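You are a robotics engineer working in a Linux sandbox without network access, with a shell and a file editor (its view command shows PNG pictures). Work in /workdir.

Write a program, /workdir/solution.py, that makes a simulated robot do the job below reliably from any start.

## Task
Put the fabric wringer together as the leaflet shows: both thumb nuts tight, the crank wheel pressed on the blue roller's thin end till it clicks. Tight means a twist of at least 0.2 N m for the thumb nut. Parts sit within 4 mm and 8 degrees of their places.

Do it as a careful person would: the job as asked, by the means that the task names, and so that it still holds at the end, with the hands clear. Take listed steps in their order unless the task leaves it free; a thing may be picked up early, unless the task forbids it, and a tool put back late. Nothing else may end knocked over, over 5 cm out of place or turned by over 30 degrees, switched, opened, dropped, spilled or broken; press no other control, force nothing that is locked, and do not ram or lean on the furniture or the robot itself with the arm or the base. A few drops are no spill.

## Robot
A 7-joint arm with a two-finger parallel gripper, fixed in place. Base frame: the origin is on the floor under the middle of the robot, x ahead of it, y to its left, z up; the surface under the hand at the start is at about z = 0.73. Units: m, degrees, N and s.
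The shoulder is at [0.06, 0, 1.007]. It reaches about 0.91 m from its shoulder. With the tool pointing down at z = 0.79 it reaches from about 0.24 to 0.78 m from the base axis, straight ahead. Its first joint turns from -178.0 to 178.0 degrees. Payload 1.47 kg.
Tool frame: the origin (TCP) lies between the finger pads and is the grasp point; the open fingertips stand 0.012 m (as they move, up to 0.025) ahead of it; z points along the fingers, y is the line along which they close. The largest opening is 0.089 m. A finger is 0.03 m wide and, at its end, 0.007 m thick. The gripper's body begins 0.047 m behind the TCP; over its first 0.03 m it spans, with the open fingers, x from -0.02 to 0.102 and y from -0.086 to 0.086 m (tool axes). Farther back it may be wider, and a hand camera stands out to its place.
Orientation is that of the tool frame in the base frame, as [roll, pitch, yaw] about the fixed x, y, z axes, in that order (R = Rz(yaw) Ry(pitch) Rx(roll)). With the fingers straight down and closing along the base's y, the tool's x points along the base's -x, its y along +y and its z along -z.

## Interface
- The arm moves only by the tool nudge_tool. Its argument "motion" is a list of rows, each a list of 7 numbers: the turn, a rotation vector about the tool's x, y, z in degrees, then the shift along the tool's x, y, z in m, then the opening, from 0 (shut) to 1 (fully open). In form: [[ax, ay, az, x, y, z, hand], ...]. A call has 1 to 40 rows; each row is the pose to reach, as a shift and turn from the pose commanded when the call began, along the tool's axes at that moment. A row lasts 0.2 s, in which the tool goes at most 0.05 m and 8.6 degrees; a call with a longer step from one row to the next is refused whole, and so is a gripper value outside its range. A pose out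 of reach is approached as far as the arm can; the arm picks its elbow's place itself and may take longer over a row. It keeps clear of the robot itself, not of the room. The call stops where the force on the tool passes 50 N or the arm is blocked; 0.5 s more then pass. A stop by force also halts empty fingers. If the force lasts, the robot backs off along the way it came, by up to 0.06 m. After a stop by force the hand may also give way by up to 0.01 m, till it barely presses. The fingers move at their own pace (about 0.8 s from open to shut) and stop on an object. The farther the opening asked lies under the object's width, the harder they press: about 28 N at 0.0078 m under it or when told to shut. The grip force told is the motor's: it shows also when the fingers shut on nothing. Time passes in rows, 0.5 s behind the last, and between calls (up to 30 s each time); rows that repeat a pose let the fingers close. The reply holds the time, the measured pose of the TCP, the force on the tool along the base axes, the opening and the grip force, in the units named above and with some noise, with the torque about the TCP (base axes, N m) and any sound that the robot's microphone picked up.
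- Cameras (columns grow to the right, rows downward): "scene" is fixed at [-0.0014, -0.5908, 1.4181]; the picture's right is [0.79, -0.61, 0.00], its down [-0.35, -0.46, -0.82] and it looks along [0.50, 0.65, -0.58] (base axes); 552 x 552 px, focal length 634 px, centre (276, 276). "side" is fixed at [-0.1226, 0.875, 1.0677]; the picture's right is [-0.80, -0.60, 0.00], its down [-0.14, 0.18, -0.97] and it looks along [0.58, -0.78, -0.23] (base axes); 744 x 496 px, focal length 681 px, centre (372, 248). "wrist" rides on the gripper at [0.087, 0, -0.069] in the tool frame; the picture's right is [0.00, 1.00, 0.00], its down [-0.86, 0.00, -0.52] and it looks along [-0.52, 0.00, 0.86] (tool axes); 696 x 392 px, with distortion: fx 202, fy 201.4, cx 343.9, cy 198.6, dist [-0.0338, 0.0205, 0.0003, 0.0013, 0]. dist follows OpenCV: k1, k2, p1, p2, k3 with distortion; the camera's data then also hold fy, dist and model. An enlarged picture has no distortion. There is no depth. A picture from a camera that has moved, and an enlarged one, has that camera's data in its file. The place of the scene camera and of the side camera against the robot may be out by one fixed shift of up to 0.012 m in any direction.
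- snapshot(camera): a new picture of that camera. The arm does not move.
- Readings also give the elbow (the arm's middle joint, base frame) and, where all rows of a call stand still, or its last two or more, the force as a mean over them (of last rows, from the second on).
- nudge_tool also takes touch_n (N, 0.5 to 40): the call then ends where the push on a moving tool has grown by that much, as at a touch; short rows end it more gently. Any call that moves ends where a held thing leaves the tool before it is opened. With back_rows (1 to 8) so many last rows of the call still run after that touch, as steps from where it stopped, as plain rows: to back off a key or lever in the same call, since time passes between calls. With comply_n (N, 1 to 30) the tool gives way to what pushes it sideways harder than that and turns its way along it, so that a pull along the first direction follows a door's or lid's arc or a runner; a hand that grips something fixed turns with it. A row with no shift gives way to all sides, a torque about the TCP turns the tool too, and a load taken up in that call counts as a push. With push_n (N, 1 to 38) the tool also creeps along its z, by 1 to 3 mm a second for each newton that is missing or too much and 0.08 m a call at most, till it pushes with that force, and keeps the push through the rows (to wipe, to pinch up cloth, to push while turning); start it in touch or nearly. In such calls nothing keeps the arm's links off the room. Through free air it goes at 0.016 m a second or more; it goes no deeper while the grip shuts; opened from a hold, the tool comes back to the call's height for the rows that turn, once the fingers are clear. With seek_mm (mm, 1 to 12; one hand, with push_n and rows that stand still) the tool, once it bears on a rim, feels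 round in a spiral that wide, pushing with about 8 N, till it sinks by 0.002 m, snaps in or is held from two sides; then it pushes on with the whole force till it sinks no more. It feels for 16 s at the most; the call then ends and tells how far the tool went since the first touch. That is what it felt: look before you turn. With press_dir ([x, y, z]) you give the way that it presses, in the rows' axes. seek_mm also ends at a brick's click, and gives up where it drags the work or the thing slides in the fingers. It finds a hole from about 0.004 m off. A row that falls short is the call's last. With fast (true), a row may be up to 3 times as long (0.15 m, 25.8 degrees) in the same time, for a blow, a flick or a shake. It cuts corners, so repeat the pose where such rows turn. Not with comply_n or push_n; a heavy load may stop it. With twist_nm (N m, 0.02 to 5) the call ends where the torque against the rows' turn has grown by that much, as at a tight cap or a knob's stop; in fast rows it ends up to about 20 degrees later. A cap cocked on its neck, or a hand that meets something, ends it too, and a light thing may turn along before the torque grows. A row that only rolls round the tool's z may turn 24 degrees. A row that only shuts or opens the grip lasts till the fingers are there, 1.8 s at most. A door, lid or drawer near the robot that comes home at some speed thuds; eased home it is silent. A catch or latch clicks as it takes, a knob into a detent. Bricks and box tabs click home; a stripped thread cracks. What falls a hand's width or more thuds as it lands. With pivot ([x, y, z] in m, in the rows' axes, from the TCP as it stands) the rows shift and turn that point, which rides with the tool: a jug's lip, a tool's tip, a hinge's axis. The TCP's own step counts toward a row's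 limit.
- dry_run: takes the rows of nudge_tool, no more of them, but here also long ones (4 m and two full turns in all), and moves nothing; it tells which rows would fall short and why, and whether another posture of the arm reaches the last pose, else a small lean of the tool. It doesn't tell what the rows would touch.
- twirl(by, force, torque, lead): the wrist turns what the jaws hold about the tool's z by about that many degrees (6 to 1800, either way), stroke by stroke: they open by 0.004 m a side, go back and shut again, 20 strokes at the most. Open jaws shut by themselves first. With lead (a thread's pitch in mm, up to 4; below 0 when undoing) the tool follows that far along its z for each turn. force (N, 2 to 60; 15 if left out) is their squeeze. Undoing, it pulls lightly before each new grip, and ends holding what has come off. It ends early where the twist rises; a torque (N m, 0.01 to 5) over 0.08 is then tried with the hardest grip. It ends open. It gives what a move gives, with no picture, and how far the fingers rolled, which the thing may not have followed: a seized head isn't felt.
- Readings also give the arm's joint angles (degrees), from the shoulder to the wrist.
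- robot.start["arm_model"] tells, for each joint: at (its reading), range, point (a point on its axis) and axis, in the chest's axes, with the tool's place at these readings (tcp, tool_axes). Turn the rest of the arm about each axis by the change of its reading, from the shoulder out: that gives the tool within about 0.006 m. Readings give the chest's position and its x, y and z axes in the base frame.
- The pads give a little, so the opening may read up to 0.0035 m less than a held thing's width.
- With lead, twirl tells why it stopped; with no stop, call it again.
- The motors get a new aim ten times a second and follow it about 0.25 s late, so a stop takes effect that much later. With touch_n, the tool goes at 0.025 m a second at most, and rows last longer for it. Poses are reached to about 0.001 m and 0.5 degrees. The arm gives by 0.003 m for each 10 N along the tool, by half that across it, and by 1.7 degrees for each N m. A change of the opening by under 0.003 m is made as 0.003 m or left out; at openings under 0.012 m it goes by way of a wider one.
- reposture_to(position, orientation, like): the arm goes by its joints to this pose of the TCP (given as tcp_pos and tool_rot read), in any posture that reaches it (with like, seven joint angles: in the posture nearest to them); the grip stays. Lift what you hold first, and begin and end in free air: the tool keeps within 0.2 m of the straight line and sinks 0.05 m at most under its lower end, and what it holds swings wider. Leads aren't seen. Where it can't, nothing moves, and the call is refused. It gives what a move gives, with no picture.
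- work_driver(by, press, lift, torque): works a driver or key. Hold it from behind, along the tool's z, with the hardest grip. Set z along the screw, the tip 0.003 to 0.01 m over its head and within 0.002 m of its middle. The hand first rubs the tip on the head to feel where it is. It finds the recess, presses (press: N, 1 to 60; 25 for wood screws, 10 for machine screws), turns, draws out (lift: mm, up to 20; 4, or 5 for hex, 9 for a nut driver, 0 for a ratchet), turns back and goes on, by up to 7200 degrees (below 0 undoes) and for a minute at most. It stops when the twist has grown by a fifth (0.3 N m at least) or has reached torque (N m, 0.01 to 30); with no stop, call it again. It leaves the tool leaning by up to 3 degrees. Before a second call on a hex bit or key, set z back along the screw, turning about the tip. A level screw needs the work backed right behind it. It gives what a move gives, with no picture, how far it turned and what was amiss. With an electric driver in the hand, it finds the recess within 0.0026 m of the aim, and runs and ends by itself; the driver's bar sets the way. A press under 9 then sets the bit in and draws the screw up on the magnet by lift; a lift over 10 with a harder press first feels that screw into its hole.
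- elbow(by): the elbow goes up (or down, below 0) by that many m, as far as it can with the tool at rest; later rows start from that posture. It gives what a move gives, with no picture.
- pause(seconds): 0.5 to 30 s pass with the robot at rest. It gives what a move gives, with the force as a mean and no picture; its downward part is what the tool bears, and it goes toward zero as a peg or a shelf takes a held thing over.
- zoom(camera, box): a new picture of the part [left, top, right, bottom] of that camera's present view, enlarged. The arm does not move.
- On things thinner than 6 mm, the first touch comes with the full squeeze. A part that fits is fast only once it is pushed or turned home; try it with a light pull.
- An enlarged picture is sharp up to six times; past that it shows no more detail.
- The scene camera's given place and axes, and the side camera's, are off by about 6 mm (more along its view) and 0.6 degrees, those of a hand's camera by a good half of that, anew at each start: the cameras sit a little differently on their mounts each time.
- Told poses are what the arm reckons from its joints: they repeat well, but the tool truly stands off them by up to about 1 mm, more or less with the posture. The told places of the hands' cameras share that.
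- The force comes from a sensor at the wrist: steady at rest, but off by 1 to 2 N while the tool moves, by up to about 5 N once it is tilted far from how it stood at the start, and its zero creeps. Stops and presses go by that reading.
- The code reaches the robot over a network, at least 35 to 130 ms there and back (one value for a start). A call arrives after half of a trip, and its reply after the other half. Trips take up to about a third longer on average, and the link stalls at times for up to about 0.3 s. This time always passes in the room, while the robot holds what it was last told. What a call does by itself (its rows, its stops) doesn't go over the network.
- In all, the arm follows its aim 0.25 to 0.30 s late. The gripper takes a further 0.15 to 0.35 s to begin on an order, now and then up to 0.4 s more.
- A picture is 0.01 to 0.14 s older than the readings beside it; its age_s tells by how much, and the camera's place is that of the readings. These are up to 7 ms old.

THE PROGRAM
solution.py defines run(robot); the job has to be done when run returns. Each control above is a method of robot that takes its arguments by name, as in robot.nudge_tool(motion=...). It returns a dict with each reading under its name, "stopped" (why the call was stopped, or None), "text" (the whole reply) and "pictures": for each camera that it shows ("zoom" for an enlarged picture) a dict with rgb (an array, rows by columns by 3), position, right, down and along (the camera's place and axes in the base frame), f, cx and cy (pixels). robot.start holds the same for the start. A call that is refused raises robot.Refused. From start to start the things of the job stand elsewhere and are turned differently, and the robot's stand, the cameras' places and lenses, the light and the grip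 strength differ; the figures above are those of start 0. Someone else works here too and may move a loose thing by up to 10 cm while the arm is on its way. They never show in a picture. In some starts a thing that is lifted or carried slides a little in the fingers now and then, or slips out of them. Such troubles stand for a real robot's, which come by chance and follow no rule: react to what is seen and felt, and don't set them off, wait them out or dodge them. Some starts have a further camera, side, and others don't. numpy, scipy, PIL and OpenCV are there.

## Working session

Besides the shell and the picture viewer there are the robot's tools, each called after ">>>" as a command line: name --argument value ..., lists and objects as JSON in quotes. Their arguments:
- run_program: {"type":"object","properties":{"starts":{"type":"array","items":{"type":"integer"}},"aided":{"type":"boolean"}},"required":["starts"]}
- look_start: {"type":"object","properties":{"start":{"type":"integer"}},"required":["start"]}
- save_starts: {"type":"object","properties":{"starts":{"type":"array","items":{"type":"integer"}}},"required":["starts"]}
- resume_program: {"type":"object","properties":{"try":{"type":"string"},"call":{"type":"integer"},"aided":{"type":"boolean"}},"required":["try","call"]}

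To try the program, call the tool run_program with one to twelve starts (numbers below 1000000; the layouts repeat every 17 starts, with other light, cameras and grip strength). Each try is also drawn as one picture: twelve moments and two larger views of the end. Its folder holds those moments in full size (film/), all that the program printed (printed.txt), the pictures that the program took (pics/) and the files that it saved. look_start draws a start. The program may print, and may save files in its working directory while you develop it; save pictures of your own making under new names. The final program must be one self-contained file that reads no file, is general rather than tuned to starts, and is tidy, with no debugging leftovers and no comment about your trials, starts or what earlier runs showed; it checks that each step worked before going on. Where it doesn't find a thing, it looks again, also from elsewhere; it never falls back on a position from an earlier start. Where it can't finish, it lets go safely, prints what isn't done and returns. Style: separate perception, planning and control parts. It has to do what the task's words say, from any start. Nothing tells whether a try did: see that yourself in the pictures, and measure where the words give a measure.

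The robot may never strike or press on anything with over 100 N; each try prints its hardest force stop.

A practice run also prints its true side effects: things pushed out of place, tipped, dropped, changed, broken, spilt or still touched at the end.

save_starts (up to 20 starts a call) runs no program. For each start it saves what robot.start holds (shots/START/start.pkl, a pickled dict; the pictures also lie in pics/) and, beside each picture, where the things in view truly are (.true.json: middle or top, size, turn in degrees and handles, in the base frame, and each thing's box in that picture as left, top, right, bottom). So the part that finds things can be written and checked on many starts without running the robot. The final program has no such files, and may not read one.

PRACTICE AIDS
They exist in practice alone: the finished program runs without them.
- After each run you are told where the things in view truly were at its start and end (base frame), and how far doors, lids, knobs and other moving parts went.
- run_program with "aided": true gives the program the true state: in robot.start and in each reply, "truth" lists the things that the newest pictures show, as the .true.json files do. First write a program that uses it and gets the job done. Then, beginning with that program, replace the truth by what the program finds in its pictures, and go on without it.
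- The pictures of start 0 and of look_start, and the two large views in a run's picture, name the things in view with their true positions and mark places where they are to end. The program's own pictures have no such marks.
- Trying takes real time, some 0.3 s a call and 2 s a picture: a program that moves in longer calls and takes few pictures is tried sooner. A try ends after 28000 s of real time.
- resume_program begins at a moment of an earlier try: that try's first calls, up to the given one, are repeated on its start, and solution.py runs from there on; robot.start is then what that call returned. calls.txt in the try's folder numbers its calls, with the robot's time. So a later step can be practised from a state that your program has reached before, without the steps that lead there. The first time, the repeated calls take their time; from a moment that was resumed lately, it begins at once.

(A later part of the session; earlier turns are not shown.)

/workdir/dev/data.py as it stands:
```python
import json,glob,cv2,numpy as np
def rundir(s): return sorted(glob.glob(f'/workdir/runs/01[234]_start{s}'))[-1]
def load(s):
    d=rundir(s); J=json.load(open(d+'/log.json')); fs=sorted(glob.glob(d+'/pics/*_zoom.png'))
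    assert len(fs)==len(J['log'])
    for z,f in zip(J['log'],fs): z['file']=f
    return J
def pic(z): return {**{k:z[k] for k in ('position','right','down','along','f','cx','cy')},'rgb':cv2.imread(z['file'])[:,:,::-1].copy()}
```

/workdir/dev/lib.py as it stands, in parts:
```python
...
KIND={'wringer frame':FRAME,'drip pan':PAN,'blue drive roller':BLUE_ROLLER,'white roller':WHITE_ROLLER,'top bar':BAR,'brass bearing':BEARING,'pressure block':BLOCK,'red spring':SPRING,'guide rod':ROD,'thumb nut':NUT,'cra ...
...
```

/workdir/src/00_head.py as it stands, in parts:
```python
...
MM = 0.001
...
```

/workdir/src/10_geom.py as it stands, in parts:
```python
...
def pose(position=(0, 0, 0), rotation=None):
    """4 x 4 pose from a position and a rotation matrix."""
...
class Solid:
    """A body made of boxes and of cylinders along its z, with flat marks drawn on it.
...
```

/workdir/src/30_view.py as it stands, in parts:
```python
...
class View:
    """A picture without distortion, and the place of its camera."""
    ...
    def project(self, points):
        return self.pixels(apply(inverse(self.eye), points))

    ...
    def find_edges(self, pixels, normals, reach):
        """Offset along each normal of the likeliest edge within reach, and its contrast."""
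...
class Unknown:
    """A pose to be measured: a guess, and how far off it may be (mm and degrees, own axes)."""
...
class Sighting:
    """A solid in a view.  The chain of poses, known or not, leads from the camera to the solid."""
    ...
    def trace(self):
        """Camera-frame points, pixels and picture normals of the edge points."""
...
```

View /workdir/dev/m.png

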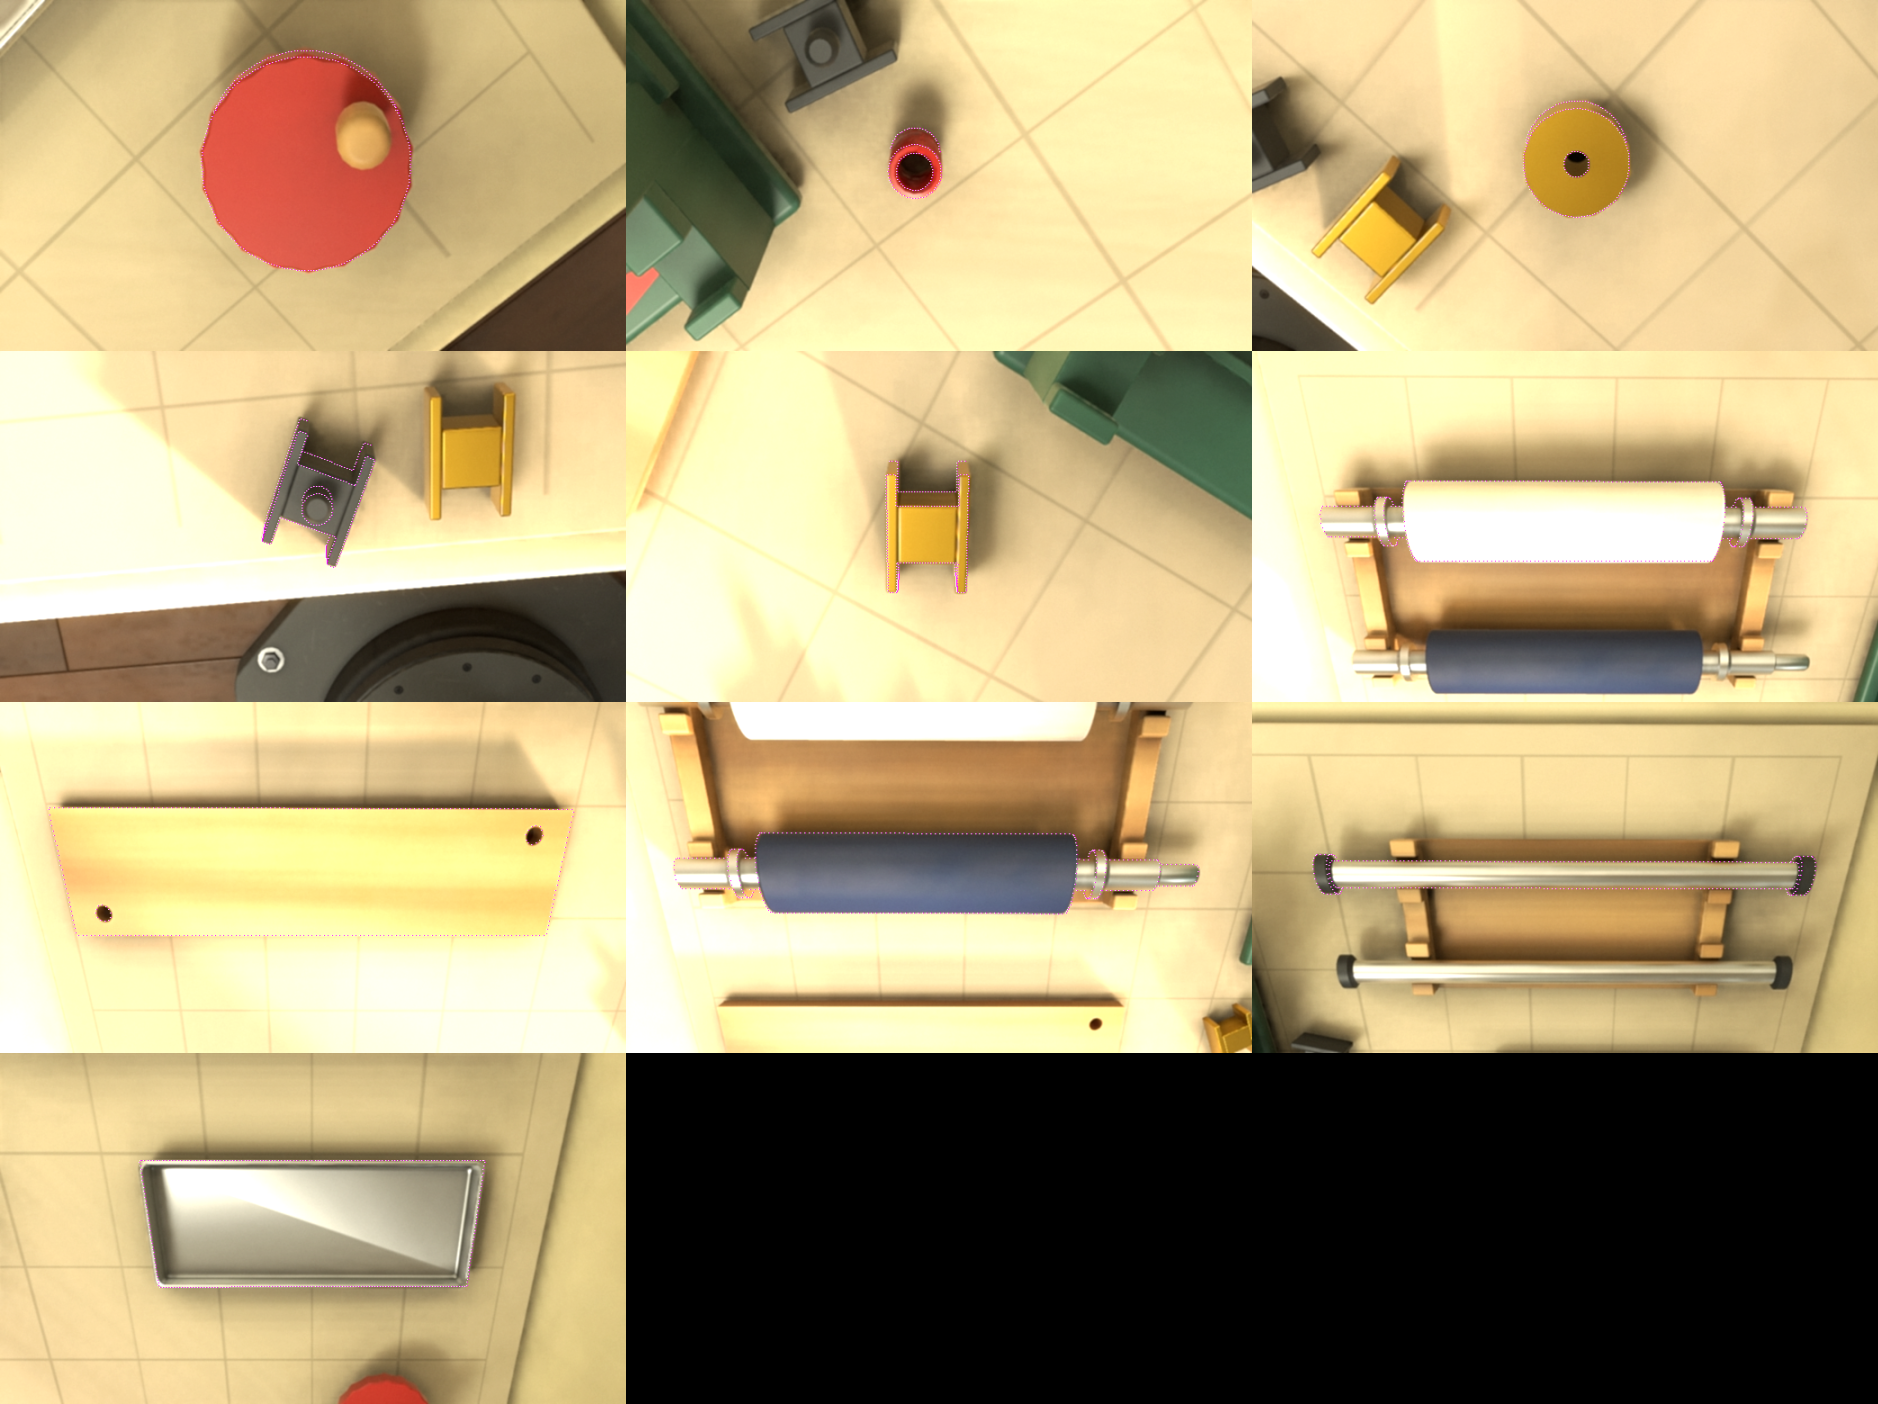

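View /workdir/dev/m2.png

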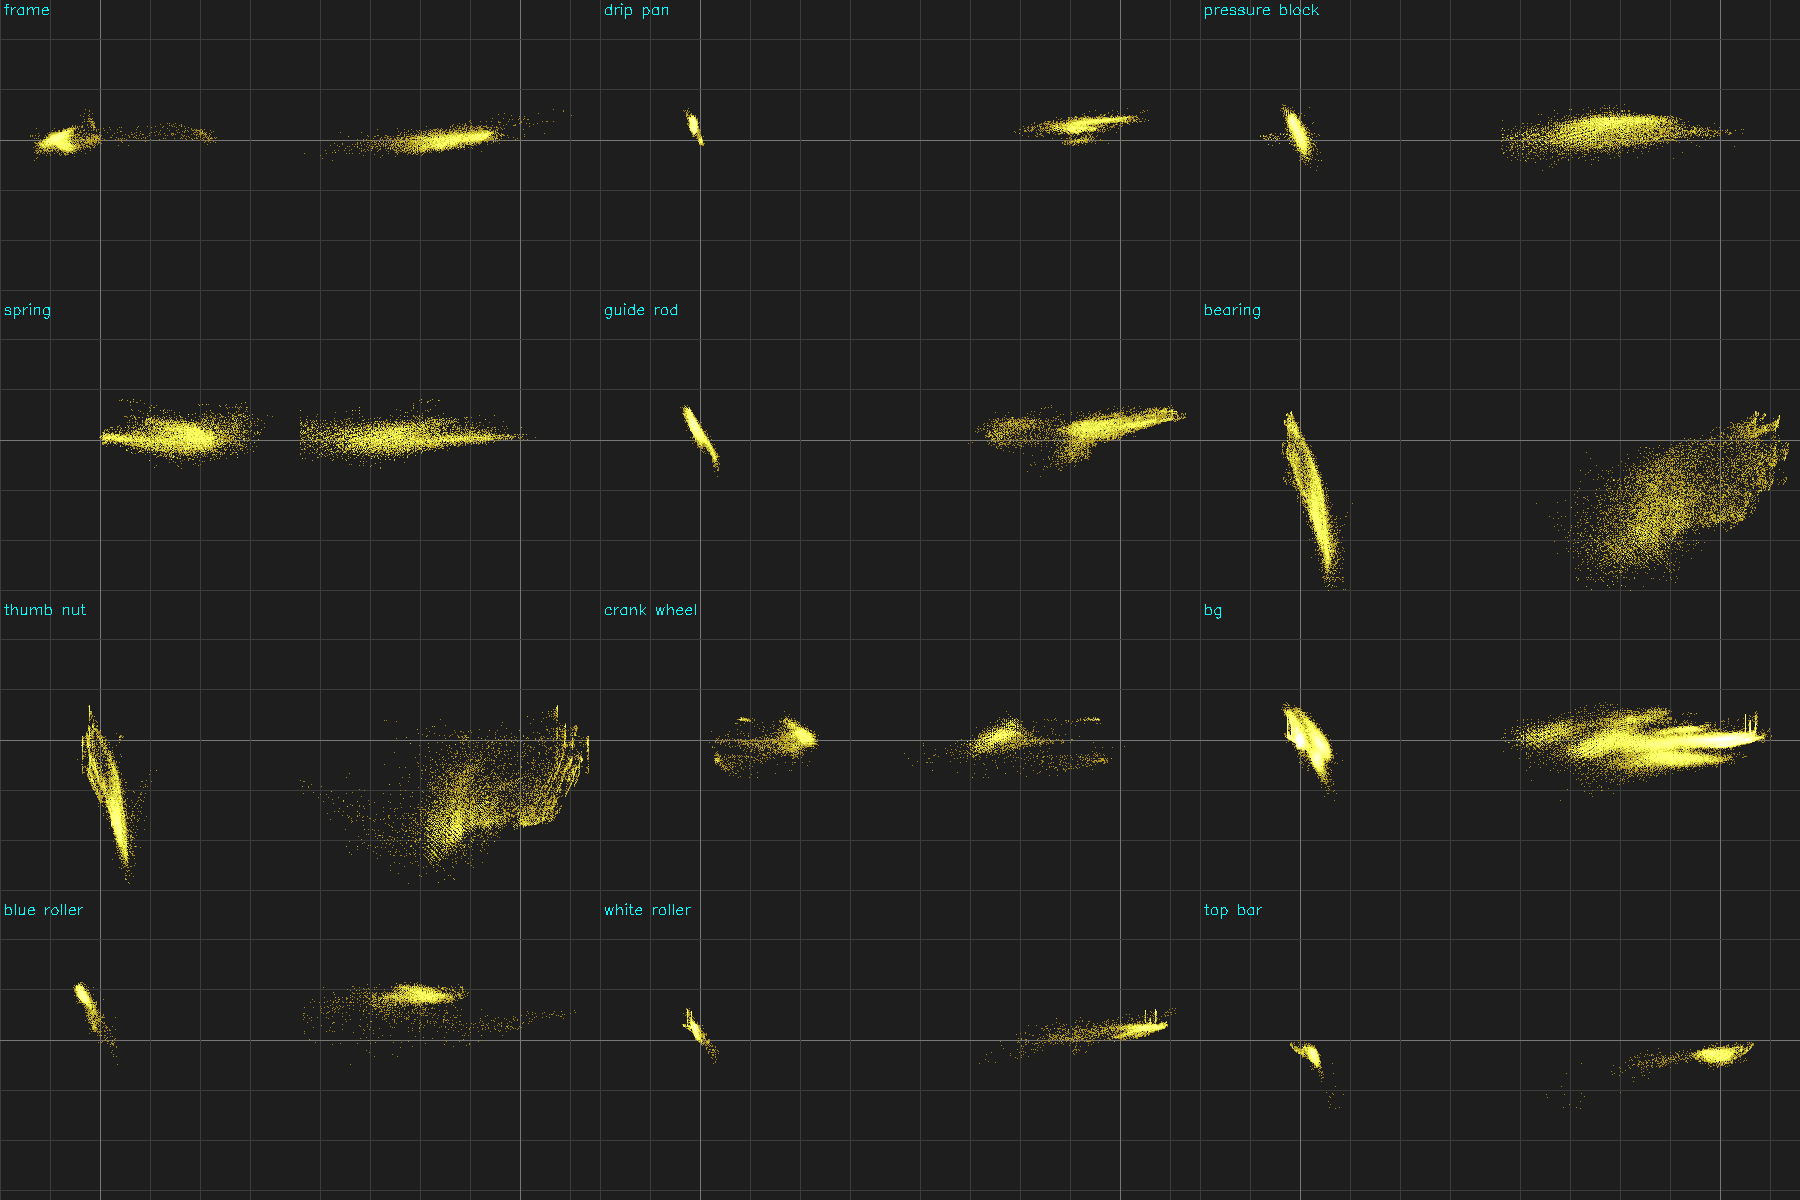

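```bash
cd /workdir && cat > dev/dims.py <<'EOF'
exec(open('/workdir/dev/lib.py').read())
Ms=pickle.load(open('/workdir/dev/mounts.pkl','rb')); PP=pickle.load(open('/workdir/dev/poses.pkl','rb'))
def views(name,z0):
    out=[]
    for s in range(17):
        J=load(s)
        for z in J['log']:
            if z['name']!=name: continue
            v=View(pic(z),Ms[s]); i=min([i for i,t in enumerate(J['truth']) if t['name']==name],key=lambda i:np.linalg.norm(v.project(PP[s][i][:3,3])-v.size/2))
            p=PP[s][i].copy()
            if (J['truth'][i]['tilt'] and KIND[name].small) or J['truth'][i]['foot_top_z'][0]<0.735: continue
            p[2,3]=z0; out.append((v,p))
    return out[::2] if len(out)>20 else out
def tune(name,z0,mk,D,rng=0.9):
    V=views(name,z0)
    def cost(so):
        c=[]
        for v,p in V:
            S=Sighting.of(v,so,p); _,u,n=S.trace(); o,g=v.find_edges(u,n,max(2,1.2*MM*S.scale)); o=o/S.scale/MM
            c.append(np.mean(np.clip(g/.2,0,1)/(1+(o/0.25)**2)))
        return -np.mean(c)
    for rnd in range(3):
        so=mk(D)
        for j,(v,p) in enumerate(V):
            U=Unknown(pose(p[:3,3]),(2,2,0,0,0,2)); R=pose(rotation=p[:3,:3]); fit([Sighting.of(v,so,U,R)],1.5*MM); V[j]=(v,U.pose@R)
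        for k in D:
            c=[D[k]+d*rng/(1+rnd) for d in(0,-1,-.5,.5,1)]; D[k]=round(c[int(np.argmin([cost(mk({**D,k:x})) for x in c]))],2)
    print(name,D,round(cost(mk(D)),3),flush=True)
def sl(d,*peg): return Solid([(e*d['i'],e*d['o'],-d['l'],d['l'],0,d['h']) for e in ENDS]+[(-d['i'],d['i'],-d['c'],d['c'],0,d['h'])],peg)
def ro(d,*t): return Solid(cylinders=[(0,0,d['R'],-d['l'],d['l']),(0,0,d['j'],-d['e'],d['e'])]+[(0,0,d['c'],e*d['c0'],e*d['c1']) for e in ENDS]+list(t))
if sys.argv[1]=='a':
    tune('brass bearing',.739,sl,dict(i=7.9,o=10.3,l=14.8,h=18,c=7.1),.3)
    tune('pressure block',.739,lambda d:sl(d,(0,0,d['r'],d['h'],d['p'])),dict(i=7.9,o=10.3,l=14.8,h=18,c=7.1,r=3.9,p=26.3),.3)
    tune('red spring',.739,lambda d:Solid(cylinders=[(0,0,d['r'],d['b'],d['h'])],rings=[(0,0,d['i'],d['h'])]),dict(r=6.8,b=0,h=20,i=4.7),.4)
    tune('thumb nut',.739,lambda d:Solid(cylinders=[(0,0,d['r'],d['b'],d['h'])],rings=[(0,0,d['i'],d['h'])]),dict(r=13.7,b=4.8,h=15,i=3.25),.3)
    tune('crank wheel',.739,lambda d:Solid(cylinders=[(0,0,d['r'],d['b'],d['h'])]),dict(r=27.4,b=19.7,h=30.4),.5)
else:
    tune('drip pan',.739,lambda d:Solid([(-d['l'],d['l'],-d['w'],d['w'],0,16)]),dict(l=79.5,w=27.7))
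    tune('top bar',.739,lambda d:Solid([(-d['l'],d['l'],-d['w'],d['w'],0,12)],rings=[(e*d['x'],e*d['y'],d['r'],12) for e in ENDS]),dict(l=121,w=28,x=105,y=17.5,r=3.85),.4)
    tune('blue drive roller',.7635,lambda d:ro(d,(0,0,d['t'],d['e'],d['te'])),dict(R=18,l=75,j=7,e=119,c=11,c0=87,c1=90.5,t=5,te=138.5),1.4)
    tune('white roller',.7635,ro,dict(R=18,l=75,j=7,e=119,c=11,c0=87,c1=90.5),1.4)
    tune('guide rod',.757,lambda d:Solid(cylinders=[(0,0,d['r'],-d['a'],d['a'])]+[(0,0,d['c'],e*d['a'],e*d['b']) for e in ENDS]),dict(r=6,a=114.5,b=121,c=8.8),.6)
EOF
(OMP_NUM_THREADS=1 python dev/dims.py a & OMP_NUM_THREADS=1 python dev/dims.py b; wait)
```

```text
drip pan {'l': 79.5, 'w': 27.7} -0.681
top bar {'l': 121.17, 'w': 28.1, 'x': 105.1, 'y': 17.57, 'r': 3.75} -0.802
brass bearing {'i': 7.9, 'o': 10.3, 'l': 14.8, 'h': 18.0, 'c': 7.15} -0.663
blue drive roller {'R': 18.0, 'l': 74.65, 'j': 7.0, 'e': 118.3, 'c': 11.0, 'c0': 86.18, 'c1': 90.73, 't': 5.0, 'te': 137.1} -0.673
pressure block {'i': 7.75, 'o': 10.45, 'l': 14.8, 'h': 18.55, 'c': 7.1, 'r': 3.85, 'p': 25.75} -0.697
white roller {'R': 18.23, 'l': 74.65, 'j': 7.0, 'e': 118.3, 'c': 11.0, 'c0': 85.95, 'c1': 90.5} -0.648
red spring {'r': 6.6, 'b': 0.67, 'h': 20.03, 'i': 4.6} -0.757
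guide rod {'r': 6.0, 'a': 115.6, 'b': 121.1, 'c': 8.7} -0.638
thumb nut {'r': 13.7, 'b': 4.78, 'h': 14.88, 'i': 3.2} -0.701
crank wheel {'r': 27.27, 'b': 19.28, 'h': 30.19} -0.53
```

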